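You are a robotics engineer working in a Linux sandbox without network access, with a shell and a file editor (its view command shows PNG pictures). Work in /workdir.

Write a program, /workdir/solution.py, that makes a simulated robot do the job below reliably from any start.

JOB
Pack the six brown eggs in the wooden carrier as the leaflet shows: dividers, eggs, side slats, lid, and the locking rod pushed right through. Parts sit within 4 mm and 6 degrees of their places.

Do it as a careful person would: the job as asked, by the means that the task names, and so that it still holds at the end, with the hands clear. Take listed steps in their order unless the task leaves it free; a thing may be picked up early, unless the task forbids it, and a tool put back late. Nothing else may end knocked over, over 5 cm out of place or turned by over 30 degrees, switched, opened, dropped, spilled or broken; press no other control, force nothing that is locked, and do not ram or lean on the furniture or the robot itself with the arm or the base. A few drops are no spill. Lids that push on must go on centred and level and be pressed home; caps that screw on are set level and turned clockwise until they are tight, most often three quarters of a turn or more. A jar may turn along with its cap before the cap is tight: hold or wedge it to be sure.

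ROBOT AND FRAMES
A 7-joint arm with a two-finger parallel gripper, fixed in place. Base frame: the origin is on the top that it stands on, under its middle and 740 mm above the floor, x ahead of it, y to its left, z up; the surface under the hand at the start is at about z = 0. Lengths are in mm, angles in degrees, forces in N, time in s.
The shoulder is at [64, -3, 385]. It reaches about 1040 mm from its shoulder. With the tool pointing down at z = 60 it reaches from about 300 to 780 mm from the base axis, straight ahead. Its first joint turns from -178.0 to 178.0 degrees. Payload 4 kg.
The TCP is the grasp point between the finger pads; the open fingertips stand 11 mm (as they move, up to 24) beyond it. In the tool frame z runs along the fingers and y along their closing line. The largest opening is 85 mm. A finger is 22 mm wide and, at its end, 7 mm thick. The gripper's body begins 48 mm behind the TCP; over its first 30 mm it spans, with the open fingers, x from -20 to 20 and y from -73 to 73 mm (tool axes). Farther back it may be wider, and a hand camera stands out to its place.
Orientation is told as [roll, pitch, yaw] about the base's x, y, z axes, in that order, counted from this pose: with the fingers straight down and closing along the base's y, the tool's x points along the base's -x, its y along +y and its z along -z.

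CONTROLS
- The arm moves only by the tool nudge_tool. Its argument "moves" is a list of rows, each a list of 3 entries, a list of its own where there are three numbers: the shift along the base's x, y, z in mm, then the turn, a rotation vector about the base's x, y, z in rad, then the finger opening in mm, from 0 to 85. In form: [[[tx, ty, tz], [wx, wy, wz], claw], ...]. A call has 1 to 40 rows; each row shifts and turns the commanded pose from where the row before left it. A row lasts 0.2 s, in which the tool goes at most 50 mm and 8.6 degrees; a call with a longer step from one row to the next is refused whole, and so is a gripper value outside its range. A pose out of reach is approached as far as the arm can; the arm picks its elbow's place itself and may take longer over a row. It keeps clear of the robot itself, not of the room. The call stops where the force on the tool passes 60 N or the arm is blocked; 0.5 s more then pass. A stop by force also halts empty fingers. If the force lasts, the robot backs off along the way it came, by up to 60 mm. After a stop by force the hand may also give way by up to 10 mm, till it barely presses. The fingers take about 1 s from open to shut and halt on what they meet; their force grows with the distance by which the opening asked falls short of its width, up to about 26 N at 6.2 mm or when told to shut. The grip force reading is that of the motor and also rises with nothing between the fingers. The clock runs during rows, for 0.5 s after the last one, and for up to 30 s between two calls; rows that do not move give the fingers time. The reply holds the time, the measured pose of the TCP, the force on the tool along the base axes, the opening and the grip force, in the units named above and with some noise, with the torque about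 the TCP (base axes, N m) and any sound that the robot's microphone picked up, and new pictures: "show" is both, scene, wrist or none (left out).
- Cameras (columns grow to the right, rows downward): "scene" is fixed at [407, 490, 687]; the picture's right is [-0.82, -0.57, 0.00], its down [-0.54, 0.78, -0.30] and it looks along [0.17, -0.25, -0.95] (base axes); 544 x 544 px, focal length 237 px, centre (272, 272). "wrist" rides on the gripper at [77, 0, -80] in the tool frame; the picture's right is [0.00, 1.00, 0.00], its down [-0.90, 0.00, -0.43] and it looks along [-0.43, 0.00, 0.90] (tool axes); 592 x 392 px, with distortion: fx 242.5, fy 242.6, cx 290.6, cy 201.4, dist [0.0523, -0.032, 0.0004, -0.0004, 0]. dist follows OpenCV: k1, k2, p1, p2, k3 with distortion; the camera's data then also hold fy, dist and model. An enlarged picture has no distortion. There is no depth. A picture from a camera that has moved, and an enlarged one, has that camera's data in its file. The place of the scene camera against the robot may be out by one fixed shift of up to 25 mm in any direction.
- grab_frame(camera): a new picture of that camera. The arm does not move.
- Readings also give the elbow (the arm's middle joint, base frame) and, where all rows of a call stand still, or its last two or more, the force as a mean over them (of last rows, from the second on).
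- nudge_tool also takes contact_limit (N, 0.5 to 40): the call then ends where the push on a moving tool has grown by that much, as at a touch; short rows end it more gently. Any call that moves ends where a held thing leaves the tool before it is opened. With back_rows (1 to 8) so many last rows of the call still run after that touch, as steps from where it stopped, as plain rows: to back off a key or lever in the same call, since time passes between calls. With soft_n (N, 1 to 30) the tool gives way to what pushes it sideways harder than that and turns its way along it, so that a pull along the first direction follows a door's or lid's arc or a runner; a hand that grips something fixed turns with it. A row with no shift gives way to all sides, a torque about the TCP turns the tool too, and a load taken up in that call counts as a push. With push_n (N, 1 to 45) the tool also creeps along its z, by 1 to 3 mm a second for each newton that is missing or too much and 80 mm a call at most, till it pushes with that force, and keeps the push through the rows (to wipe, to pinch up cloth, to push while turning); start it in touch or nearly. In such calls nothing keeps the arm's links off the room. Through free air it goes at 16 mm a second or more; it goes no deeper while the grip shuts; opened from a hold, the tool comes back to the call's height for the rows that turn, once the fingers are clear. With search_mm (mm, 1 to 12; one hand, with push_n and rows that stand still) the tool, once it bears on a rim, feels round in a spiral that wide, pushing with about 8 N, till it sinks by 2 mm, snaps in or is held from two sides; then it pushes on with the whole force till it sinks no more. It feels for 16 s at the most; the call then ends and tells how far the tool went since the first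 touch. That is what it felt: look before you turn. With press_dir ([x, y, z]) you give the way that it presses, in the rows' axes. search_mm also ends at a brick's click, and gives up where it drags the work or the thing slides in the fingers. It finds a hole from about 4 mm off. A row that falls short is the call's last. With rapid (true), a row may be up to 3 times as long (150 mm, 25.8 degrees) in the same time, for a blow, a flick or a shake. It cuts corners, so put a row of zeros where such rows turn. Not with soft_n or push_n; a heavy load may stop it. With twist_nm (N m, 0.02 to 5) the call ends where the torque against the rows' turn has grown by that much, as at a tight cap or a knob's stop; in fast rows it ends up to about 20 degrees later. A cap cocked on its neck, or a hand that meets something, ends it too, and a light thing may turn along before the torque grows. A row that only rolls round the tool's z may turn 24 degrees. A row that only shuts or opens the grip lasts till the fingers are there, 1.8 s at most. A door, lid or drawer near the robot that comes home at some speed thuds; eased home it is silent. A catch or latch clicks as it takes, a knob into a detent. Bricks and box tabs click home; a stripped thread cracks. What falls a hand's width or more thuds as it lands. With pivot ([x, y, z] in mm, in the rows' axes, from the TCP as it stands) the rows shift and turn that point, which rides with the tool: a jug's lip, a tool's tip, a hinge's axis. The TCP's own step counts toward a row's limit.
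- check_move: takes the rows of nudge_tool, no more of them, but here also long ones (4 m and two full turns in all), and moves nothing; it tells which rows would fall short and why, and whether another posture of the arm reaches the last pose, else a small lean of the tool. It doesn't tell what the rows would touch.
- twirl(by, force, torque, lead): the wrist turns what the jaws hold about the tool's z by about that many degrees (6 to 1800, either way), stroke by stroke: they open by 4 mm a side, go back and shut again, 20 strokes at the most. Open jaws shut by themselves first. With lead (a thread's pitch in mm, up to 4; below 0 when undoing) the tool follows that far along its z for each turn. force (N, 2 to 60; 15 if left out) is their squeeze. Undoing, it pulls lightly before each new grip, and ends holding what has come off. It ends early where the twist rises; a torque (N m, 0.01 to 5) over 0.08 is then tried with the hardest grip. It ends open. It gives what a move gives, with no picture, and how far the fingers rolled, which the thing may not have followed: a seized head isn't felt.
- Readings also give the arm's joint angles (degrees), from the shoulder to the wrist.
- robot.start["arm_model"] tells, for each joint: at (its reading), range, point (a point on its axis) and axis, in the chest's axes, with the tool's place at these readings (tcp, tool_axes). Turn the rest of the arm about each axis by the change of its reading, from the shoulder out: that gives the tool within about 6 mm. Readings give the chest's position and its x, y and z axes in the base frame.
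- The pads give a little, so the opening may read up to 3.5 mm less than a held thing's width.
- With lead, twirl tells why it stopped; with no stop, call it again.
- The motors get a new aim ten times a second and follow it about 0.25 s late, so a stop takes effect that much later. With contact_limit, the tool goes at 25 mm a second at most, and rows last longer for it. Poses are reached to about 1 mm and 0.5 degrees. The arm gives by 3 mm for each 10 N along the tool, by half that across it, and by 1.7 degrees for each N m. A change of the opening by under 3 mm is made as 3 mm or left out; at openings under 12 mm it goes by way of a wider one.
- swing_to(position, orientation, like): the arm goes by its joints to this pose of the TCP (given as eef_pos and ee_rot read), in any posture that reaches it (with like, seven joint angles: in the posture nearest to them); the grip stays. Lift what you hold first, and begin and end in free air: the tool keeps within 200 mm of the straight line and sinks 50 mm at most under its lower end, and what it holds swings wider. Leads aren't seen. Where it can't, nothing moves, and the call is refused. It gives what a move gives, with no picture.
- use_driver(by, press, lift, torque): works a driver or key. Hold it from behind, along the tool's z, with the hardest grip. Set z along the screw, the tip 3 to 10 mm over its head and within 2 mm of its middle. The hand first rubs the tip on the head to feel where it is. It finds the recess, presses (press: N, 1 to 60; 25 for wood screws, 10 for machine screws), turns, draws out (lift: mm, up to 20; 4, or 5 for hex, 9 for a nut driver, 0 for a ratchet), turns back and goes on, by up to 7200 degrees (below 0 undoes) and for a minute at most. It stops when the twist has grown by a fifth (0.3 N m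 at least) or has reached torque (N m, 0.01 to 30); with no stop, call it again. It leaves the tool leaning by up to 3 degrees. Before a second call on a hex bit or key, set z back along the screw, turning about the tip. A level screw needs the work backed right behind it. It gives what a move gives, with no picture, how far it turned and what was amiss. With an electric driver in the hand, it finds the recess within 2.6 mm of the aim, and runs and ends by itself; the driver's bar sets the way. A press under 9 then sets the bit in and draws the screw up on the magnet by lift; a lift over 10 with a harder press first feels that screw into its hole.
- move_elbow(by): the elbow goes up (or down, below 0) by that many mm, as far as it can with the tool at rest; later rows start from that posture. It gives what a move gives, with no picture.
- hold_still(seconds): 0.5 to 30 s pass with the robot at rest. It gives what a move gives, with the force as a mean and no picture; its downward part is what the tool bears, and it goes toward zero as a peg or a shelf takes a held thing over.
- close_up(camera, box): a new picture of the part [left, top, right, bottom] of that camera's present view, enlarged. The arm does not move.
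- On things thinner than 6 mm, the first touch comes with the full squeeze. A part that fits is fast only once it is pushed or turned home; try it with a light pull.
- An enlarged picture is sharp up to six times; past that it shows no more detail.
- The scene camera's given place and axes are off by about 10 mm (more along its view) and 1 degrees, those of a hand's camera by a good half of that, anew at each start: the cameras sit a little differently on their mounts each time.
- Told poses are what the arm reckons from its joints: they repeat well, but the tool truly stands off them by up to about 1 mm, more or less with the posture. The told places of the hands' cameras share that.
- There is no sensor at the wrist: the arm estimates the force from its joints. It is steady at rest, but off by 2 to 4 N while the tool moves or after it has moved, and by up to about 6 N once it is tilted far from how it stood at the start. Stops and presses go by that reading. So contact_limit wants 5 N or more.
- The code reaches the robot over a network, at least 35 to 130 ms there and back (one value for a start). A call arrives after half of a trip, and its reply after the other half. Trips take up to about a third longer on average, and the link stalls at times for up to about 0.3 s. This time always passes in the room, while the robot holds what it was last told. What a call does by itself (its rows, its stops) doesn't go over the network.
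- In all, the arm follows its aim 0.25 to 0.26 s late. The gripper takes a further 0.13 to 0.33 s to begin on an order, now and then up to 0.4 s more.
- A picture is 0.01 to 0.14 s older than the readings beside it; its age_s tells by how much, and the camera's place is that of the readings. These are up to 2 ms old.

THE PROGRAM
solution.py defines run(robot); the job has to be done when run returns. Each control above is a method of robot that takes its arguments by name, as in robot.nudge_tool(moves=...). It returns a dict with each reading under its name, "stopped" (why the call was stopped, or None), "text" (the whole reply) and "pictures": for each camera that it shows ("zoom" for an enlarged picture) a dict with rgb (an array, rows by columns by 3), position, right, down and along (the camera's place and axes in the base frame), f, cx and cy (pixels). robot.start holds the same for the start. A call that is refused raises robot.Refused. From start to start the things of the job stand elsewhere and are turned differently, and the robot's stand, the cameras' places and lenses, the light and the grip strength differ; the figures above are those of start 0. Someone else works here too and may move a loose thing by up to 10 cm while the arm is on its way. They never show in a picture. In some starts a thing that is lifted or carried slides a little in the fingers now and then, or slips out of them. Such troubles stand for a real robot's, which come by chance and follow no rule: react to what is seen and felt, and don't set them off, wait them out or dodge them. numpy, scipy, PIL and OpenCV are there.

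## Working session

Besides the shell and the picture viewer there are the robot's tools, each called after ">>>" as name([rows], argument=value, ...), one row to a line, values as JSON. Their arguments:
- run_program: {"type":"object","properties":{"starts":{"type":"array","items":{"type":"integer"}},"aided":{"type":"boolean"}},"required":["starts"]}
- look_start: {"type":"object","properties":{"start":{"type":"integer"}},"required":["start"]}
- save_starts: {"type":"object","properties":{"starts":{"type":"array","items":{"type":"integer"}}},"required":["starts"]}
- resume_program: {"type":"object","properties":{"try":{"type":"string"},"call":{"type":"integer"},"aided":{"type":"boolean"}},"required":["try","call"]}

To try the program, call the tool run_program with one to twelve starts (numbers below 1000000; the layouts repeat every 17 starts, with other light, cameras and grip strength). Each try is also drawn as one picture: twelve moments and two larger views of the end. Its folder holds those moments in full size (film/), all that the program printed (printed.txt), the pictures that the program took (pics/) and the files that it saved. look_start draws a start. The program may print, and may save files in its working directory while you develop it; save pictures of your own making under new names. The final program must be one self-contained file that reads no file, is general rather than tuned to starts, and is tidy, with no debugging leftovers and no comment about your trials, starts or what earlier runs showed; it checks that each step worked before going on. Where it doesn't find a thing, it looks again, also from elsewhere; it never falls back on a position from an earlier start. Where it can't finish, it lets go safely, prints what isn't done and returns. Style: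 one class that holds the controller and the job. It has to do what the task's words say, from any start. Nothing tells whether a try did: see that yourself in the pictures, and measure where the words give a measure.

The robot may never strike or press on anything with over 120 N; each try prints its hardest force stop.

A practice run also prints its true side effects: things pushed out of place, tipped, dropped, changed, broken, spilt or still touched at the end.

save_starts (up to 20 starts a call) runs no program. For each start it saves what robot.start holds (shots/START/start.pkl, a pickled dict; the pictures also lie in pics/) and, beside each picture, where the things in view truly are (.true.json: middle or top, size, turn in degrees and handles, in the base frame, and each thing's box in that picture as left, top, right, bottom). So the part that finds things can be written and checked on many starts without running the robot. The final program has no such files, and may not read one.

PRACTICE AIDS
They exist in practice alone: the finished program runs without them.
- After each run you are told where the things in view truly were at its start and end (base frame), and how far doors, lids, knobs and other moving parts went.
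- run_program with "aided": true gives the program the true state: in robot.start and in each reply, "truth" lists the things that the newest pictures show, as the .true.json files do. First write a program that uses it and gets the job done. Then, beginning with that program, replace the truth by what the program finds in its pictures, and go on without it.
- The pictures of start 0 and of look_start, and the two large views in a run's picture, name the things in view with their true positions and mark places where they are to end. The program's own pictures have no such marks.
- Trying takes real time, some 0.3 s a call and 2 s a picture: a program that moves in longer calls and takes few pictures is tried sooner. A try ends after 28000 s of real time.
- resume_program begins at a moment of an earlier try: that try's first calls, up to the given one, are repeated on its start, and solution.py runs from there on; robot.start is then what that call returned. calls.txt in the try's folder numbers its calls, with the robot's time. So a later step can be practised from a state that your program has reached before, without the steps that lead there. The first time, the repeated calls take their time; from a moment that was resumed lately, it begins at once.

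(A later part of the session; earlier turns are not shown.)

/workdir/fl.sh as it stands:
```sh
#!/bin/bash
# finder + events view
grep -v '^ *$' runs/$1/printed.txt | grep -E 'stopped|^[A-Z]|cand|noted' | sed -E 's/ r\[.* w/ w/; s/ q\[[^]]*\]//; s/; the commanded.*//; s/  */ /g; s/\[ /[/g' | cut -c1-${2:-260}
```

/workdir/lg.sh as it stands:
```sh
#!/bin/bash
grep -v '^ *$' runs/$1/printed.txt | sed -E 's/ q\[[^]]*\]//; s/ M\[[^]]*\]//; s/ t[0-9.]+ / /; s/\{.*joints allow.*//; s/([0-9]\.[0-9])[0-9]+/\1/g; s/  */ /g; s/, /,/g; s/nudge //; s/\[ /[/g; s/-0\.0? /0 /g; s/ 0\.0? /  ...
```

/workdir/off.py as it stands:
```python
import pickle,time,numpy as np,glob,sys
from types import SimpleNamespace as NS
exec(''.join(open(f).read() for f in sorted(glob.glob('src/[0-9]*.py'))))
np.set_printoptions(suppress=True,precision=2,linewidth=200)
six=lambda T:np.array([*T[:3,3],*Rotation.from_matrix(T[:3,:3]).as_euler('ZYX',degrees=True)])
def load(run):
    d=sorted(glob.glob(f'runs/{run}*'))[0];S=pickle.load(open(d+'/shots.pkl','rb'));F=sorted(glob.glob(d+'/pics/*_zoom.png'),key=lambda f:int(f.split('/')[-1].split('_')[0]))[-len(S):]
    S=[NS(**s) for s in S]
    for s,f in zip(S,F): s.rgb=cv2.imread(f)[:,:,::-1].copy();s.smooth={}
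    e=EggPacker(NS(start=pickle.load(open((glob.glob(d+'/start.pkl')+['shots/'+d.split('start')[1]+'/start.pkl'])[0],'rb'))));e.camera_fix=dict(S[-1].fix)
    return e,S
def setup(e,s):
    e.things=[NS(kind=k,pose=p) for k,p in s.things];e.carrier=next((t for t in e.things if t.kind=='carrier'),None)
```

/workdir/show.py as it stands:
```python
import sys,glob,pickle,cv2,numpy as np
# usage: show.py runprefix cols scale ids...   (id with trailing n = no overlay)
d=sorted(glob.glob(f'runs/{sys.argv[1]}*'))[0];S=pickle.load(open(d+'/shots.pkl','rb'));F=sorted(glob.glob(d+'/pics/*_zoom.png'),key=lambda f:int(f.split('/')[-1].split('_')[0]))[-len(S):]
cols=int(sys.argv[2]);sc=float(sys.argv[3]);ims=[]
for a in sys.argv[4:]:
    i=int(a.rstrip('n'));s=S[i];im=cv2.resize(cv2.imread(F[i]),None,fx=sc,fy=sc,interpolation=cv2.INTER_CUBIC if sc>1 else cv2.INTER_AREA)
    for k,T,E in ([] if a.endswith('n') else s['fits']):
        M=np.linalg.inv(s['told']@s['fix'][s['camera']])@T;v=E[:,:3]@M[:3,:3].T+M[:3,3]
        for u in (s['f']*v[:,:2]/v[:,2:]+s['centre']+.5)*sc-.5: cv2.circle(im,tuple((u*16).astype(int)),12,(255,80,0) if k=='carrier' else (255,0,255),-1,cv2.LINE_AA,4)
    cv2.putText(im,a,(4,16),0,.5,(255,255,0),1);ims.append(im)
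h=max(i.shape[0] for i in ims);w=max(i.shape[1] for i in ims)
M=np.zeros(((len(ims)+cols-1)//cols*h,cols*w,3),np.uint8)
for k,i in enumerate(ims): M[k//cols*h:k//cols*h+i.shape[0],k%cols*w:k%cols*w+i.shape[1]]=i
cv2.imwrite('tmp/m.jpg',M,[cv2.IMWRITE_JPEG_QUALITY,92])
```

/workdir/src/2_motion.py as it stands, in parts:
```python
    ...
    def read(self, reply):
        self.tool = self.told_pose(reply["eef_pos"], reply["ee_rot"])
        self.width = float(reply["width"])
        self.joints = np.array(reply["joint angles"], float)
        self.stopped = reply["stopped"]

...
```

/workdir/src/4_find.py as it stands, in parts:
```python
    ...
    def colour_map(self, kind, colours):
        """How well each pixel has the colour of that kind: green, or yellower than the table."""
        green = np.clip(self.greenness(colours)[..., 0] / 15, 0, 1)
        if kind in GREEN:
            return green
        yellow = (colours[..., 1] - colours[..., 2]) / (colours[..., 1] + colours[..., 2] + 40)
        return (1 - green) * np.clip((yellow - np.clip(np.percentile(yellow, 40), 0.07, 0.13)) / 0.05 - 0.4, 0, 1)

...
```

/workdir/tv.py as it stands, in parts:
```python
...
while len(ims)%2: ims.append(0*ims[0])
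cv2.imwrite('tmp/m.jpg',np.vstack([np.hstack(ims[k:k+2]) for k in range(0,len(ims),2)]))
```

>>> run_program(starts=[17,18,20,22,25,33], aided=true)

```text
start 17: the program ran to its end; ended at 755 s after 429 calls; force stops 0; side effects: none; picture: runs/016_start17/film.png
truly, at the start (base frame, mm): egg carrier middle [544.0, 84.0, 64.0], turned 24.0 degrees; long divider middle [366.0, -116.0, 24.0], turned 66.0 degrees; short divider middle [439.0, -148.0, 24.0], turned 66.0 degrees; side slat middle [329.0, -99.0, 26.0], turned 66.0 degrees; short divider middle [403.0, -132.0, 24.0], turned 66.0 degrees; side slat middle [293.0, -83.0, 26.0], turned 66.0 degrees; brown egg middle [672.0, 210.0, 37.0], turned 47.0 degrees; brown egg middle [723.0, 265.0, 37.0], turned 47.0 degrees; brown egg middle [774.0, 320.0, 37.0], turned 47.0 degrees; brown egg middle [726.0, 159.0, 37.0], turned 47.0 degrees; brown egg middle [778.0, 214.0, 37.0], turned 47.0 degrees; brown egg middle [829.0, 269.0, 37.0], turned 47.0 degrees; carrier lid middle [623.0, 415.0, 15.0], turned 21.0 degrees; locking rod middle [292.0, 65.0, 28.0], turned -44.0 degrees; carrier leaflet middle [278.0, 243.0, 133.0], turned 45.0 degrees; rod rest middle [291.0, 64.0, 15.0], turned 46.0 degrees
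truly, at the end (base frame, mm): egg carrier middle [545.0, 84.0, 64.0], turned 24.0 degrees; long divider middle [545.0, 84.0, 26.0], turned 24.0 degrees; short divider middle [572.0, 96.0, 26.0], turned -66.0 degrees; side slat middle [329.0, -99.0, 26.0], turned 66.0 degrees; short divider middle [519.0, 72.0, 26.0], turned -66.0 degrees; side slat middle [293.0, -83.0, 26.0], turned 66.0 degrees; brown egg middle [672.0, 210.0, 37.0], turned 47.0 degrees; brown egg middle [723.0, 265.0, 37.0], turned 47.0 degrees; brown egg middle [774.0, 320.0, 37.0], turned 47.0 degrees; brown egg middle [726.0, 159.0, 37.0], turned 47.0 degrees; brown egg middle [778.0, 214.0, 37.0], turned 47.0 degrees; brown egg middle [829.0, 269.0, 37.0], turned 47.0 degrees; carrier lid middle [623.0, 415.0, 15.0], turned 21.0 degrees; locking rod middle [292.0, 65.0, 28.0], turned -44.0 degrees; egg board middle [750.0, 239.0, 7.0], turned 47.0 degrees

start 18: the program ran to its end; ended at 1212 s after 828 calls; force stops 0; side effects: none; picture: runs/016_start18/film.png
truly, at the start (base frame, mm): egg carrier middle [451.0, 47.0, 64.0], turned 51.0 degrees; long divider middle [326.0, -171.0, 24.0], turned 49.0 degrees; short divider middle [387.0, -223.0, 24.0], turned 49.0 degrees; side slat middle [296.0, -145.0, 26.0], turned 49.0 degrees; short divider middle [356.0, -197.0, 24.0], turned 49.0 degrees; side slat middle [265.0, -119.0, 26.0], turned 49.0 degrees; brown egg middle [648.0, 182.0, 37.0], turned 31.0 degrees; brown egg middle [712.0, 222.0, 37.0], turned 31.0 degrees; brown egg middle [776.0, 261.0, 37.0], turned 31.0 degrees; brown egg middle [687.0, 119.0, 37.0], turned 31.0 degrees; brown egg middle [751.0, 158.0, 37.0], turned 31.0 degrees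; brown egg middle [815.0, 197.0, 37.0], turned 31.0 degrees; carrier lid middle [628.0, 348.0, 15.0], turned 45.0 degrees; locking rod middle [252.0, 22.0, 28.0], turned -48.0 degrees; slotted board middle [326.0, -171.0, 9.0], turned 49.0 degrees
truly, at the end (base frame, mm): egg carrier middle [451.0, 46.0, 64.0], turned 52.0 degrees; side slat middle [404.0, 83.0, 56.0], turned 51.0 degrees; carrier lid middle [451.0, 46.0, 87.0], turned 52.0 degrees; locking rod middle [449.0, 43.0, 109.0], turned 141.0 degrees; carrier leaflet middle [300.0, 288.0, 133.0], turned 46.0 degrees; rod rest middle [251.0, 21.0, 15.0], turned 42.0 degrees; slotted board middle [327.0, -172.0, 9.0], turned 50.0 degrees; egg board middle [731.0, 190.0, 7.0], turned 31.0 degrees

start 20: the program ran to its end; ended at 2952 s after 1765 calls; force stops 0; side effects: carrier egg5 on the floor; picture: runs/016_start20/film.png
truly, at the start (base frame, mm): egg carrier middle [507.0, 86.0, 64.0], turned 52.0 degrees; long divider middle [378.0, -115.0, 24.0], turned 32.0 degrees; short divider middle [421.0, -183.0, 24.0], turned 32.0 degrees; side slat middle [357.0, -81.0, 26.0], turned 32.0 degrees; short divider middle [400.0, -149.0, 24.0], turned 32.0 degrees; side slat middle [335.0, -48.0, 26.0], turned 32.0 degrees; brown egg middle [685.0, 176.0, 37.0], turned 48.0 degrees; brown egg middle [735.0, 232.0, 37.0], turned 48.0 degrees; brown egg middle [786.0, 287.0, 37.0], turned 48.0 degrees; brown egg middle [740.0, 126.0, 37.0], turned 48.0 degrees; brown egg middle [791.0, 181.0, 37.0], turned 48.0 degrees; brown egg middle [841.0, 236.0, 37.0], turned 48.0 degrees; carrier lid middle [656.0, 356.0, 15.0], turned 44.0 degrees; locking rod middle [232.0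, 16.0, 28.0], turned -56.0 degrees; slotted board middle [378.0, -115.0, 9.0], turned 32.0 degrees
truly, at the end (base frame, mm): egg carrier middle [507.0, 86.0, 64.0], turned 52.0 degrees; long divider middle [507.0, 86.0, 26.0], turned 52.0 degrees; short divider middle [489.0, 64.0, 26.0], turned 142.0 degrees; side slat middle [357.0, -82.0, 26.0], turned 32.0 degrees; short divider middle [525.0, 109.0, 26.0], turned 142.0 degrees; side slat middle [336.0, -48.0, 26.0], turned 32.0 degrees; brown egg middle [494.0, 22.0, 35.0], turned 86.0 degrees; brown egg middle [529.0, 68.0, 35.0], turned 80.0 degrees; brown egg middle [786.0, 287.0, 37.0], turned 48.0 degrees; brown egg middle [448.0, 58.0, 35.0], turned 90.0 degrees; brown egg middle [2388.0, 638.0, -720.0], turned 32.0 degrees; brown egg middle [840.0, 237.0, 37.0], turned 51.0 degrees; carrier lid middle [656.0, 356.0, 15.0], turned 44.0 degrees; locking rod middle [232.0, 16.0, 28.0], turned -56.0 degrees; slotted board middle [379.0, -115.0, 9.0], turned 32.0 degrees; rod rest middle [230.0, 16.0, 15.0], turned 34.0 degrees

start 22: the program ran to its end; ended at 1152 s after 785 calls; force stops 0; side effects: none; picture: runs/016_start22/film.png
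truly, at the start (base frame, mm): egg carrier middle [447.0, 58.0, 64.0], turned 17.0 degrees; long divider middle [297.0, -185.0, 24.0], turned 47.0 degrees; short divider middle [355.0, -240.0, 24.0], turned 47.0 degrees; side slat middle [267.0, -158.0, 26.0], turned 47.0 degrees; short divider middle [326.0, -213.0, 24.0], turned 47.0 degrees; side slat middle [238.0, -131.0, 26.0], turned 47.0 degrees; brown egg middle [637.0, 171.0, 37.0], turned 35.0 degrees; brown egg middle [698.0, 214.0, 37.0], turned 35.0 degrees; brown egg middle [759.0, 257.0, 37.0], turned 35.0 degrees; brown egg middle [680.0, 110.0, 37.0], turned 35.0 degrees; brown egg middle [741.0, 153.0, 37.0], turned 35.0 degrees; brown egg middle [803.0, 196.0, 37.0], turned 35.0 degrees; carrier lid middle [613.0, 348.0, 15.0], turned 42.0 degrees; locking rod middle [186.0, -48.0, 28.0], turned -45.0 degrees; carrier leaflet middle [275.0, 283.0, 133.0], turned 46.0 degrees
truly, at the end (base frame, mm): egg carrier middle [448.0, 58.0, 64.0], turned 17.0 degrees; side slat middle [465.0, 0.0, 56.0], turned 17.0 degrees; carrier lid middle [448.0, 57.0, 87.0], turned 17.0 degrees; locking rod middle [186.0, -48.0, 28.0], turned -45.0 degrees; carrier leaflet middle [275.0, 283.0, 133.0], turned 46.0 degrees; rod rest middle [185.0, -48.0, 15.0], turned 45.0 degrees; slotted board middle [297.0, -186.0, 9.0], turned 47.0 degrees

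start 25: the program ran to its end; ended at 1139 s after 704 calls; force stops 0; side effects: none; picture: runs/016_start25/film.png
truly, at the start (base frame, mm): egg carrier middle [470.0, 81.0, 64.0], turned 24.0 degrees; long divider middle [319.0, -140.0, 24.0], turned 29.0 degrees; short divider middle [358.0, -210.0, 24.0], turned 29.0 degrees; side slat middle [299.0, -106.0, 26.0], turned 29.0 degrees; short divider middle [338.0, -175.0, 24.0], turned 29.0 degrees; side slat middle [279.0, -71.0, 26.0], turned 29.0 degrees; brown egg middle [642.0, 147.0, 37.0], turned 49.0 degrees; brown egg middle [691.0, 203.0, 37.0], turned 49.0 degrees; brown egg middle [741.0, 259.0, 37.0], turned 49.0 degrees; brown egg middle [698.0, 97.0, 37.0], turned 49.0 degrees; brown egg middle [748.0, 153.0, 37.0], turned 49.0 degrees; brown egg middle [797.0, 210.0, 37.0], turned 49.0 degrees; carrier lid middle [626.0, 390.0, 15.0], turned 21.0 degrees; locking rod middle [227.0, 25.0, 28.0], turned -43.0 degrees; carrier leaflet middle [238.0, 292.0, 133.0], turned 49.0 degrees; rod rest middle [226.0, 25.0, 15.0], turned 47.0 degrees
truly, at the end (base frame, mm): egg carrier middle [469.0, 80.0, 64.0], turned 24.0 degrees; side slat middle [445.0, 135.0, 56.0], turned 24.0 degrees; carrier lid middle [469.0, 80.0, 87.0], turned 24.0 degrees; locking rod middle [465.0, 79.0, 109.0], turned 113.0 degrees; carrier leaflet middle [238.0, 292.0, 133.0], turned 49.0 degrees; rod rest middle [226.0, 25.0, 15.0], turned 47.0 degrees; egg board middle [719.0, 178.0, 7.0], turned 49.0 degrees; slotted board middle [319.0, -141.0, 9.0], turned 29.0 degrees

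start 33: the program ran to its end; ended at 1731 s after 980 calls; force stops 0; side effects: none; picture: runs/016_start33/film.png
truly, at the start (base frame, mm): egg carrier middle [452.0, 74.0, 64.0], turned 34.0 degrees; long divider middle [325.0, -144.0, 24.0], turned 54.0 degrees; short divider middle [390.0, -191.0, 24.0], turned 54.0 degrees; side slat middle [293.0, -120.0, 26.0], turned 54.0 degrees; short divider middle [358.0, -167.0, 24.0], turned 54.0 degrees; side slat middle [261.0, -97.0, 26.0], turned 54.0 degrees; brown egg middle [644.0, 154.0, 37.0], turned 52.0 degrees; brown egg middle [690.0, 213.0, 37.0], turned 52.0 degrees; brown egg middle [736.0, 272.0, 37.0], turned 52.0 degrees; brown egg middle [703.0, 108.0, 37.0], turned 52.0 degrees; brown egg middle [749.0, 167.0, 37.0], turned 52.0 degrees; brown egg middle [795.0, 226.0, 37.0], turned 52.0 degrees; carrier lid middle [574.0, 333.0, 15.0], turned 46.0 degrees; locking rod middle [202.0, -56.0, 28.0], turned -42.0 degrees; carrier leaflet middle [259.0, 304.0, 133.0], turned 49.0 degrees; egg board middle [719.0, 190.0, 7.0], turned 52.0 degrees
truly, at the end (base frame, mm): egg carrier middle [453.0, 75.0, 64.0], turned 34.0 degrees; side slat middle [420.0, 125.0, 56.0], turned 34.0 degrees; carrier lid middle [453.0, 75.0, 87.0], turned 34.0 degrees; locking rod middle [215.0, -38.0, 32.0], turned -6.0 degrees; rod rest middle [200.0, -56.0, 15.0], turned 49.0 degrees; slotted board middle [326.0, -144.0, 9.0], turned 54.0 degrees
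```

```bash
cd /workdir; cat > el.sh <<'E'
#!/bin/bash
# events only
grep -v '^ *$' runs/$1/printed.txt | grep -E 'left the tool|^[A-Z]' | grep -v -E '^CAL (True|scene)|^FIND.* 0$' | sed -E 's/ r\[.* w/ w/; s/ q\[[^]]*\]//; s/; the commanded.*//; s/ stopped.*//; s/RESULT (\w+) .* call /ok \1 /; s/Trouble with the /T:/; s/  */ /g; s/\[ /[/g' | cut -c1-90 | uniq -c | sed -E 's/^ *1 //; s/^ *//' | tr '\n' '|' | cut -c1-${2:-900}; echo
E
chmod +x el.sh; for s in 17 18 20 22 25 33; do echo == $s; ./el.sh 016_start$s; done
```

```text
== 17
SURVEY 0|ok long 114|ok short 148|ok short 183|SURVEY 30|SURVEY -30|Stopped: no egg was found. Not done: egg, egg, egg, egg, egg, egg, side slat, side slat, l|

== 18
SURVEY 0|ok long 105|ok short 141|ok short 184|ok egg 240|ok egg 294|ok egg 364|ok egg 407|ok egg 470|ok egg 622|ok slat 666|ok slat 708|ok lid 756|ok rod 827|The carrier is packed and locked.|

== 20
SURVEY 0|SURVEY 30|ok long 172|#184 nudge t350.6 p[380.3, -161.9, 180.4] w0.0 g32.6|T:short divider: the arm was|FIND short 5|LAY_ON_POST call 250|ok short 323|LAY_ON_POST call 323|ok short 411|ok egg 454|ok egg 491|ok egg 531|#548 swing t906.1 p[766.9, 174.7, 194.3] w29.5 g8.9 the held thing left the tool|T:egg: the arm was|FIND egg 6|SURVEY 0|SURVEY 30|SURVEY -30|T:egg: it has rolled away.|FIND egg 6|SURVEY 0|SURVEY 30|T:egg: it has rolled away.|FIND egg 6|SURVEY 0|T:egg: it has rolled away.|FIND egg 6|T:egg: it has rolled away.|FIND egg 6|SURVEY 0|SURVEY 30|SURVEY -30|T:egg: it lies too far askew in the fingers.|FIND egg 5|SURVEY 0|SURVEY 30|STAND_EGG call 1523|T:egg: it is no longer where it was.|FIND egg 6|T:egg: it has rolled away.|FIND egg 6|SURVEY 0|T:egg: it has rolled away.|FIND egg 6|SURVEY 0|T:egg: it has rolled away.|Stopped: the egg could not be put in its place.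 Not done: 

== 22
SURVEY 0|ok long 107|ok short 142|ok short 179|ok egg 250|ok egg 306|ok egg 345|ok egg 419|ok egg 506|ok egg 637|ok slat 675|ok slat 711|T:lid: it is no longer where it was.|FIND lid 4|ok lid 777|REFUSED swing_to {'position': [151.2, 69.7, 239.1], 'orientation': [24.0, 30.0, 159.7], 'l|Stopped: the arm was|

== 25
SURVEY 0|ok long 110|ok short 147|ok short 186|ok egg 248|ok egg 310|ok egg 345|ok egg 383|ok egg 438|ok egg 496|ok slat 536|ok slat 580|ok lid 626|ok rod 703|The carrier is packed and locked.|

== 33
SURVEY 0|ok long 110|ok short 146|ok short 186|ok egg 243|ok egg 281|ok egg 321|ok egg 358|ok egg 398|ok egg 539|ok slat 584|ok slat 626|ok lid 666|T:locking rod: it keeps sliding in the fingers.|FIND rod 4|SURVEY 0|SURVEY 30|SURVEY -30|Stopped: no locking rod was found. Not done: locking rod.|
```

```bash
cd /workdir && grep -A400 "FIND egg" runs/016_start17/printed.txt | grep cand | cut -c1-200 | head -3; grep cand runs/016_start20/printed.txt | cut -c1-260 | head -5; for s in 18 20 22 25 33; do grep -m1 -E 'cand.*egg' runs/016_start$s/printed.txt | sed -E 's/\[[-0-9,]*\]//g' | cut -c1-130;grep -E 'cand.*(lid|rod)' runs/016_start$s/printed.txt | sed -E 's/\[[-0-9,]*\]//g' | cut -c1-80|head -3; done; cat > st.py <<'E'
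import re,sys,glob,numpy as np,collections
D=collections.defaultdict(list)
for a in sys.argv[1:]:
  for f in glob.glob(f'runs/{a}*/printed.txt'):
    for m in re.finditer(r'fit (\w+) \[([^\]]*)\] (\w+) sup ([\d.]+) ev ([\d.]+)',open(f).read()): D[m[3],m[1],m[2].count(',')+1].append((float(m[4]),float(m[5])))
for k in sorted(D):
    v=np.array(D[k]);print(*k,len(v),np.sort(v[:,0])[:4],np.median(v[:,0]).round(2),*((np.sort(v[:,1])[:4],np.median(v[:,1]).round(2)) if v[:,1].any() else ()))
E
python3 st.py 016
```

```text
  cand [57, 58, 59] egg*:0.46[828,268,36,1,0,0] egg*:0.43[777,213,36,1,0,0] egg*:0.40[726,159,36,1,0,0] egg:0.39[818,273,36,0,0,0] egg*:0.36[774,319,36,0,0,0] egg*:0.32[722,265,36,2,0,0] egg:0.32[710,
  cand [60, 61, 62] egg*:0.49[828,269,35,-3,0,0] egg*:0.47[777,214,36,-1,0,0] egg:0.36[759,330,37,2,0,0] egg*:0.36[774,320,35,-3,0,0] egg*:0.31[722,265,36,1,0,0] egg:0.30[762,279,37,0,0,0] egg:0.28[72
  cand [63, 64, 65] egg*:0.48[777,214,35,-1,0,0] egg*:0.44[726,159,35,3,0,0] egg*:0.42[773,320,35,1,0,0] egg:0.39[823,271,36,0,0,0] egg:0.37[760,326,36,1,0,0] egg*:0.34[722,265,35,2,0,0] egg:0.32[713,
  cand [9, 10, 11] carrier:0.32[501,83,-10,51,0,0] carrier:0.29[501,83,-10,51,0,0] carrier:0.24[400,-57,-1,57,0,0] carrier:0.23[392,-53,-7,52,0,0] carrier:0.23[512,100,-4,41,0,0] carrier:0.21[494,101,-4,38,0,0] carrier:0.18[463,40,-1,35,0,0] carrier:0.17[611,2
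  cand [12, 13, 14] carrier:0.34[502,83,-17,51,0,0] carrier:0.27[610,225,2,52,0,0] carrier:0.25[500,82,0,51,0,0] carrier:0.24[490,91,1,42,0,0] carrier:0.23[516,102,0,51,0,0] carrier:0.22[472,47,-1,37,0,0] carrier:0.18[518,74,1,46,0,0] carrier:0.16[569,224,0,73
  cand [15, 16, 17] carrier:0.36[504,88,-7,51,0,0] carrier:0.33[502,82,-16,52,0,0] carrier:0.25[490,90,-4,60,0,0] carrier:0.22[385,-17,-2,143,0,0] carrier:0.17[482,112,-3,29,0,0] carrier:0.17[610,226,-8,51,0,0] carrier:0.17[547,87,1,141,0,0] carrier:0.16[548,5
  cand [18, 19, 20] carrier:0.22[761,207,-12,47,0,0] carrier:0.19[751,207,-3,47,0,0] carrier:0.17[736,228,-3,41,0,0] carrier:0.16[702,204,-2,137,0,0] carrier:0.15[794,254,-4,47,0,0] carrier:0.11[748,153,-4,131,0,0] carrier:0.11[674,60,-3,51,0,0] carrier:0.11[8
  cand [30, 31, 32] carrier:0.61[499,83,-17,52,0,0] carrier:0.38[504,87,-8,51,0,0] carrier:0.25[385,-51,-2,47,0,0] carrier:0.25[491,86,-5,40,0,0] carrier:0.24[495,91,0,61,0,0] carrier:0.23[378,-43,-3,50,0,0] carrier:0.21[401,-57,0,58,0,0] carrier:0.16[379,-24,
  cand [54, 55, 56] egg*:0.76 egg*:0.76 egg*:0.76 egg*:0.73 egg*:0.73 egg*:0.70 egg*:0.63 egg*:0.58 egg*:0.48
  cand [214, 215, 216] lid*:0.65 lid:0.28 lid:0.24 lid:0.21 lid:0.19 lid:0.19 li
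  cand [227, 228, 229] rod*:0.58 rod:0.55 rod:0.46 rod:0.19 rod:0.13 rod:0.12 ro
  cand [68, 69, 70] egg*:0.72 egg*:0.69 egg*:0.55 egg*:0.55 egg*:0.47 egg:0.39 egg:0.35 egg:0.35 egg:0.34
  cand [62, 63, 64] rod*:0.54 rod:0.42 rod:0.40 rod:0.26 rod:0.14 rod:0.07 rod:0
  cand [65, 66, 67] lid*:0.72 lid:0.32 lid:0.31 lid:0.27 lid:0.19 lid:0.18 lid:0
  cand [54, 55, 56] egg*:0.74 egg*:0.73 egg*:0.72 egg*:0.63 egg*:0.63 egg*:0.59 egg*:0.58 egg*:0.49 egg:0.30
  cand [224, 225, 226] lid*:0.65 lid:0.30 lid:0.29 lid:0.29 lid:0.19 lid:0.18 li
  cand [231, 232, 233] lid*:0.67 lid*:0.67 lid:0.45 lid:0.45 lid:0.44 lid:0.42 l
  cand [54, 55, 56] egg*:0.75 egg*:0.72 egg*:0.64 egg*:0.64 egg*:0.63 egg*:0.61 egg:0.37 egg:0.32 egg:0.01
  cand [185, 186, 187] lid*:0.69 lid*:0.67 lid:0.32 lid:0.32 lid:0.29 lid:0.29 l
  cand [198, 199, 200] rod*:0.57 rod:0.54 rod:0.44 rod:0.26 rod:0.21 rod:0.12 ro
  cand [54, 55, 56] egg*:0.73 egg*:0.70 egg*:0.60 egg*:0.58 egg*:0.53 egg:0.48 egg:0.45 egg:0.43 egg:0.40
  cand [192, 193, 194] lid*:0.69 lid:0.34 lid:0.34 lid:0.28 lid:0.27 lid:0.20 li
  cand [205, 206, 207] rod*:0.39 rod*:0.39 rod:0.36 rod:0.18 rod:0.18 rod:0.08 r
  cand [208, 209, 210] rod*:0.33 rod:0.33 rod*:0.33 rod:0.15 rod:0.11 rod:0.06 r
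approach egg 1 60 [0.44 0.46 0.76 0.81] 0.94 [0.26 0.26 0.26 0.28] 0.41
approach lid 1 10 [0.   0.91 0.93 0.93] 0.94 [0.02 0.77 0.77 0.78] 0.8
approach long 1 12 [0.77 0.77 0.78 0.78] 0.82 [0.73 0.75 0.78 0.78] 0.79
approach rod 1 6 [0.66 0.75 0.89 0.9 ] 0.9 [0.47 0.56 0.62 0.65] 0.64
approach short 1 30 [0.49 0.61 0.63 0.64] 0.76 [0.39 0.53 0.56 0.65] 0.75
approach slat 1 16 [0.65 0.8  0.85 0.86] 0.9 [0.72 0.78 0.84 0.85] 0.9
check_seated lid 2 4 [0.8  0.83 0.86 0.88] 0.84 [0.69 0.71 0.72 0.76] 0.72
check_seated long 2 6 [0.75 0.75 0.76 0.77] 0.76 [0.78 0.83 0.85 0.86] 0.86
check_seated short 2 12 [0.76 0.77 0.77 0.8 ] 0.82 [0.61 0.67 0.71 0.71] 0.78
check_seated slat 2 8 [0.64 0.69 0.76 0.99] 0.99 [0.4  0.65 0.67 0.79] 0.88
lay_on_post short 1 2 [0.77 0.81] 0.79
place_egg egg 2 57 [0.86 0.86 0.88 0.88] 0.96
see_carrier carrier 1 6 [0.85 0.87 0.88 0.88] 0.88
see_carrier carrier 2 43 [0.72 0.73 0.77 0.77] 0.82
see_carrier carrier 3 208 [0.66 0.68 0.72 0.73] 0.83
see_held egg 3 228 [0.68 0.68 0.69 0.7 ] 0.93
see_held lid 2 8 [0.79 0.8  0.82 0.88] 0.88
see_held lid 3 16 [0.82 0.82 0.83 0.83] 0.84
see_held long 2 13 [0.62 0.64 0.67 0.67] 0.73
see_held long 3 26 [0.52 0.71 0.72 0.73] 0.78
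see_held rod 3 30 [0.44 0.45 0.45 0.46] 0.88
see_held short 2 29 [0.7  0.71 0.73 0.73] 0.82
see_held short 3 42 [0.68 0.69 0.69 0.69] 0.84
see_held slat 2 25 [0.69 0.7  0.71 0.71] 0.83
see_held slat 3 50 [0.48 0.64 0.67 0.67] 0.84
see_rod rod 3 8 [0.62 0.64 0.64 0.66] 0.79
study_egg egg 2 32 [0.24 0.26 0.26 0.29] 0.32
```

```bash
cd /workdir && cat > t2_.py <<'E'
from off import *
ims=[]
for run,i,k in (('016_start17',57,'egg'),('016_start20',68,'egg'),('016_start18',227,'rod'),('016_start33',205,'rod')):
    e,S=load(run);s=S[i];c=e.colour_map(k,cv2.GaussianBlur(s.rgb.astype(np.float32),(0,0),.9))
    ims.append(np.vstack([s.rgb[:,60:530,::-1],np.repeat((c*255).astype(np.uint8)[:,60:530,None],3,2)]))
cv2.imwrite('tmp/m.jpg',np.hstack(ims))
E
python3 t2_.py; ./fl.sh 016_start20 170 | grep -A14 "#548" | cut -c1-200; ./lg.sh 016_start33 | grep -A200 "noted rod" | grep -E "fit rod|TRUTH|Trouble" | head -24 | sed -E 's/ev 0[.0]* //; s/->.*hand/h/'
```

```text
 fit rod [214] approach sup 0.7 ev 0.4 d[2.1 0.2 -0.7 0 -0.1 0 ] -> [181.4 -78.1 27.1 -131.7 -0.2 -20. ] 
 fit rod [215] approach sup 0.6 ev 0.5 d[1. -0.1 -1.0 -0.2 -0.5 0 ] -> [180.4 -78.6 26.2 -131.7 -0.7 -20. ] 
 TRUTH locking rod [245,-66,184] -55.0 91
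 fit rod [216,217,218] see_held sup 0.5 d[0 -0.1 0.7 0.1 0.2 0 ] h [10.2 -0.1 -13.6 0.1 0 0 ]
 fit rod [216,217,218] see_held sup 0.4 d[3.3 0 0.7 0 1.2 0 ] h [13.6 0 -13.7 0 0.9 0 ]
 TRUTH locking rod [242,-68,183] -57.0 89
 fit rod [219,220,221] see_held sup 0.5 d[-0.3 0 0.2 0.1 0 0. ] h [13.3 0 -13.5 0.1 1.0 0 ]
 fit rod [219,220,221] see_held sup 0.4 d[1.4 0 1.2 0 -0.6 0 ] h [15.0 0 -12.5 0 0.3 0 ]
 fit rod [222,223,224] see_held sup 0.5 d[-0.4 0 -0.1 0 0 0 ] h [14.6 0 -12.6 0 0.3 0 ]
 fit rod [222,223,224] see_held sup 0.5 d[-0.4 0 -0.3 0 0 0 ] h [14.6 0 -12.8 0 0.3 0 ]
 TRUTH locking rod [242,-68,111] -55.0 90
 fit rod [225,226,227] see_held sup 0.4 d[-0.1 0 0.2 0 0 0 ] h [14.5 0 -12.5 0 0.2 0 ]
 fit rod [225,226,227] see_held sup 0.5 d[3.2 0 0.4 0 0 0 ] h [17.8 0 -12.4 0 0.2 0 ]
 TRUTH locking rod [239,-70,111] -55.0 90
 fit rod [228,229,230] see_held sup 0.4 d[0.2 0 0 0 0 0 ] h [18.1 0 -12.5 0 0.1 0 ]
 fit rod [228,229,230] see_held sup 0.5 d[4.8 0 0 0 -0.1 0 ] h [22.7 0 -12.4 0 0 0 ]
 TRUTH locking rod [235,-73,111] -55.0 90
 fit rod [231,232,233] see_held sup 0.4 d[-0.2 0 -0.3 0 0.0 0 ] h [22.5 0 -12.7 0 0.0 0 ]
 fit rod [231,232,233] see_held sup 0.4 d[4.4 0 -0.2 0 0.7 0 ] h [27.1 0 -12.7 0 0.8 0 ]
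 TRUTH locking rod [232,-76,110] -57.0 90
 fit rod [234,235,236] see_held sup 0.4 d[-0.3 0 0 0.0 0 0 ] h [26.8 0 -12.7 0 0.8 0 ]
 fit rod [234,235,236] see_held sup 0.5 d[5.1 0 -0.1 0 -0.7 0 ] h [32.3 0 -12.9 0 0.1 0 ]
Trouble with the locking rod: it keeps sliding in the fingers.
 TRUTH locking rod [215,-38,32] -6.0 86
```

View /workdir/tmp/m.jpg

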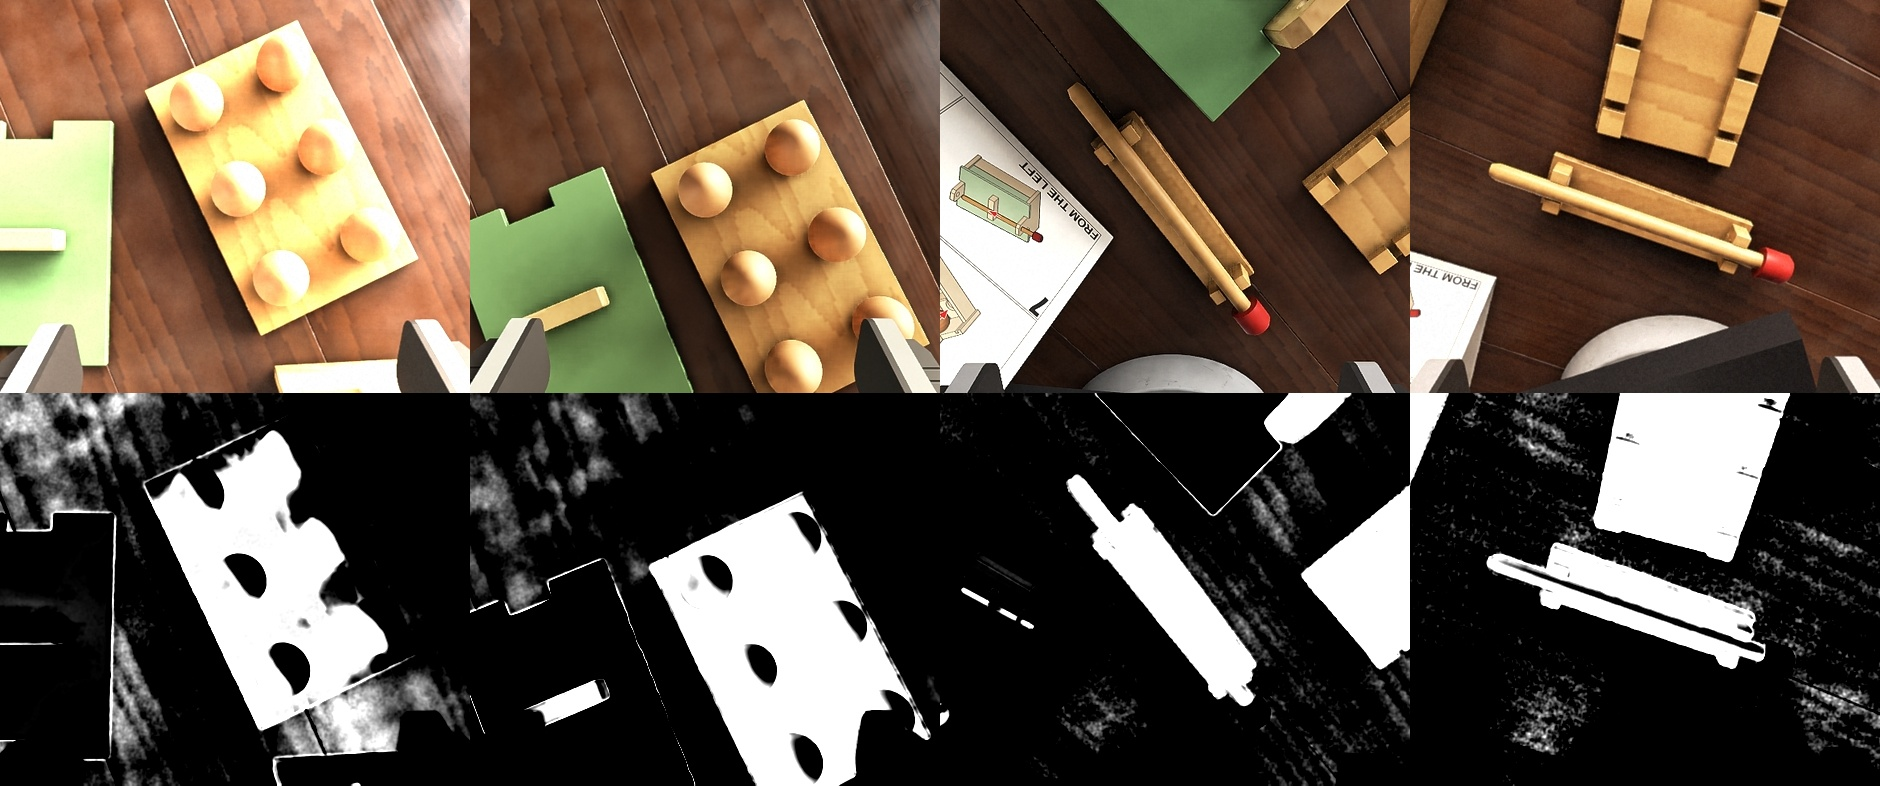

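```bash
cd /workdir; python3 show.py 016_start33 3 1 228 229 230 228n 215; grep -A3000 '#548' runs/016_start20/printed.txt | grep -E 'cand|noted|^T[rR]|^FI' | cut -c1-170 | head -24;  ./lg.sh 016_start22 | grep -B5 -A5 -E "no longer where|REFUSED" | cut -c1-190; grep REFUSED runs/016_start22/printed.txt | cut -c200-
```

```text
Trouble with the egg: the arm was stopped on its way (the held thing left the tool; the commanded pose is now the measured one).
FIND egg 6
  cand [161, 162, 163] egg*:0.56[840,236,35,1,1,0] egg:0.55[838,237,28,14,26,-162] egg:0.48[841,238,29,-125,29,174] egg:0.48[841,238,29,-127,29,175] egg:0.46[837,234,39,5
  noted egg [840.52 236.43  35.45   1.79   1.36  -0.1 ]
  cand [164, 165, 166] egg*:0.37[785,286,36,1,0,0] egg:0.36[782,291,27,78,-47,-141] egg:0.35[782,291,27,-95,50,147] egg:0.35[782,291,27,-78,55,160] egg:0.35[782,291,27,-6
  cand [167, 168, 169] egg:0.53[785,287,30,-151,14,179] egg*:0.53[784,286,35,2,1,0] egg:0.51[780,288,29,22,38,-145] egg*:0.50[783,286,37,-143,17,7] egg:0.49[785,287,30,-1
  noted egg [ 785.57  287.05   30.71 -151.46   14.62  179.98]
  cand [179, 180, 181] egg:0.44[481,103,26,88,-57,-91] egg:0.00[482,105,20,81,68,73] egg*:0.00[528,68,35,0,0,1] egg:0.00[523,155,6,-133,48,-110] egg:0.00[482,104,27,20,55
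  cand [182, 183, 184] egg:0.44[668,172,17,-106,63,-121] egg:0.36[718,227,13,-77,59,-91] egg:0.34[679,162,15,-102,-69,-156] egg:0.32[668,174,16,78,-63,-60] egg:0.31[785,1
  cand [185, 186, 187] egg:0.41[517,149,30,-136,52,112] egg:0.37[480,102,24,-130,-51,128] egg:0.00[524,154,7,-140,63,93] egg:0.00[519,157,10,-131,48,-125] egg:0.00[522,15
  cand [188, 189, 190] egg:0.45[516,148,27,45,-61,59] egg:0.44[562,114,26,38,-68,-29] egg:0.43[517,150,28,-138,62,112] egg:0.43[562,118,28,-28,-66,60] egg:0.42[517,150,28
  cand [191, 192, 193] egg:0.00[481,107,21,-137,62,130] egg:0.00[565,115,21,-154,86,94] egg:0.00[513,154,6,90,78,27] egg:0.00[484,105,20,96,50,98] egg:0.00[514,153,14,-82
  cand [203, 204, 205] egg:0.43[481,102,26,84,-64,-89] egg:0.40[481,102,26,90,-61,-95] egg:0.00[482,103,24,-101,64,-93] egg:0.00[531,71,31,21,63,-85] egg:0.00[526,153,12,
  cand [206, 207, 208] egg:0.49[564,114,25,59,-54,123] egg:0.47[562,116,33,62,-69,141] egg:0.42[561,117,30,-100,74,54] egg:0.36[560,115,28,-26,-57,39] egg:0.00[565,116,26
  cand [209, 210, 211] egg:0.00[485,106,19,-98,76,-97] egg:0.00[563,117,19,-131,72,42] egg:0.00[482,106,22,-102,79,164] egg:0.00[481,113,13,25,51,40] egg:0.00[519,148,23,
  cand [212, 213, 214] egg:0.49[564,114,25,67,-69,108] egg:0.47[568,108,33,2,16,-4] egg:0.47[564,114,25,75,-58,102] egg:0.00[562,113,23,-101,70,82] egg:0.00[562,113,23,86
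  cand [224, 225, 226] egg:0.49[560,110,28,-3,79,-178] egg:0.48[563,111,26,178,-84,0] egg:0.00[479,111,16,-91,50,-91] egg:0.00[476,109,17,-19,-33,50] egg:0.00[568,118,15,
  cand [227, 228, 229] egg:0.53[562,110,34,-114,56,81] egg:0.51[563,111,29,76,-57,86] egg:0.00[481,106,20,-154,64,113] egg:0.00[482,106,20,26,52,18] egg:0.00[481,104,22,-
  noted egg [ 562.78  110.33   34.05 -114.3    56.43   81.81]
Trouble with the egg: it has rolled away.
FIND egg 6
  cand [234, 235, 236] egg:0.48[565,112,30,95,81,77] egg:0.48[569,108,40,34,57,-3] egg:0.47[566,111,28,-26,67,-51] egg:0.47[563,112,30,-121,-79,139] egg:0.44[519,148,33,7
  cand [237, 238, 239] egg:0.56[838,238,28,0,25,-157] egg:0.56[838,238,28,164,-28,163] egg*:0.54[840,236,35,0,1,0] egg:0.46[840,236,30,179,-24,-20] egg:0.45[840,237,29,-1
  noted egg [ 838.5   238.33   28.32   -0.79   25.1  -157.72]
 #724 p[611.7,348.0,166.4] r[0.0,0.1,132.0] F[1.0,-1.8,-0.5] w36.4 g0.0 
 fit lid [227] approach sup 0.9 ev 0.8 d[0.3 -0.2 -0.8 0 0.0 0.0] -> [612.1 348.0 1.6 41.9 0 0.0] 
 #726 p[611.9,347.8,85.7] r[0.0,0.1,132.0] F[-0.3,-1.7,1.1] w36.4 g0.0 
 TRUTH carrier lid [576,305,15] 42.0 0
 fit lid [228] approach sup 0 ev 0 d[0.0 -0.2 0 0 0 0 ] -> [612.2 347.9 1.6 41.9 0 0.0] 
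Trouble with the lid: it is no longer where it was.
 #728 p[612.0,347.9,85.8] r[0.0,0.1,132.0] F[-0.4,-1.6,1.1] w36.4 g0.0 
 #729 p[612.3,347.8,126.1] r[0.0,0.1,132.0] F[-1.3,-2.5,1.0] w36.4 g0.0 
 #730 p[611.9,348.0,195.4] r[0.0,0.1,132.0] F[-0.4,-0.8,0.1] w36.4 g0.1 
 #731 swing p[588.5,244.7,206.2] r[-0.2,3.5,145.4] F[1.1,-0.4,0.9] w36.4 g0.1 
 #732 swing p[549.3,147.6,218.3] r[-0.1,7.8,161.5] F[0.2,-1.0,0.6] w36.4 g0.0 
--
RESULT lid [0 -0.8 0.6 0 0 0.0] call 777
FIND rod 0
 #778 p[431.7,109.5,209.1] r[0.1,25.0,107.1] F[-0.6,-2.2,0.0] w85.2 g0.1 
 #779 swing p[311.9,143.5,219.6] r[7.7,26.7,124.2] F[1.9,-0.3,0.2] w85.2 g0.0 
 #780 swing p[202.6,118.7,230.4] r[17.0,28.6,144.5] F[1.4,0.5,1.2] w85.2 g0.1 
REFUSED swing_to {'position': [151.2,69.7,239.1],'orientation': [24.0,30.0,159.7],'like': [89.4,19.0,0.0,142.5,21.0,54.4,-134.1 it found no way there; nothing moved
 #782 p[157.4,75.8,238.1] r[23.0,30.0,157.9] F[2.0,0.2,0.7] w85.2 g0.0 {'out of reach,approached as far as the arm can': "row 4 (row 4: the arm would meet the robot's bod
Stopped: the arm was stopped on its way (None). Not done: locking rod.
 #783 p[157.8,75.9,238.0] r[23.1,30.0,157.8] F[1.9,0.1,0.7] w85.2 g0.0 
 #784 p[146.3,97.1,270.0] r[23.1,29.9,157.8] F[1.2,-1.3,0.5] w85.2 g0.0 
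 #785 p[146.4,97.0,269.9] r[23.1,30.0,157.8] F[1.3,-1.3,0.5] w85.2 g0.1 
 -134.140944120999 it found no way there; nothing moved
```

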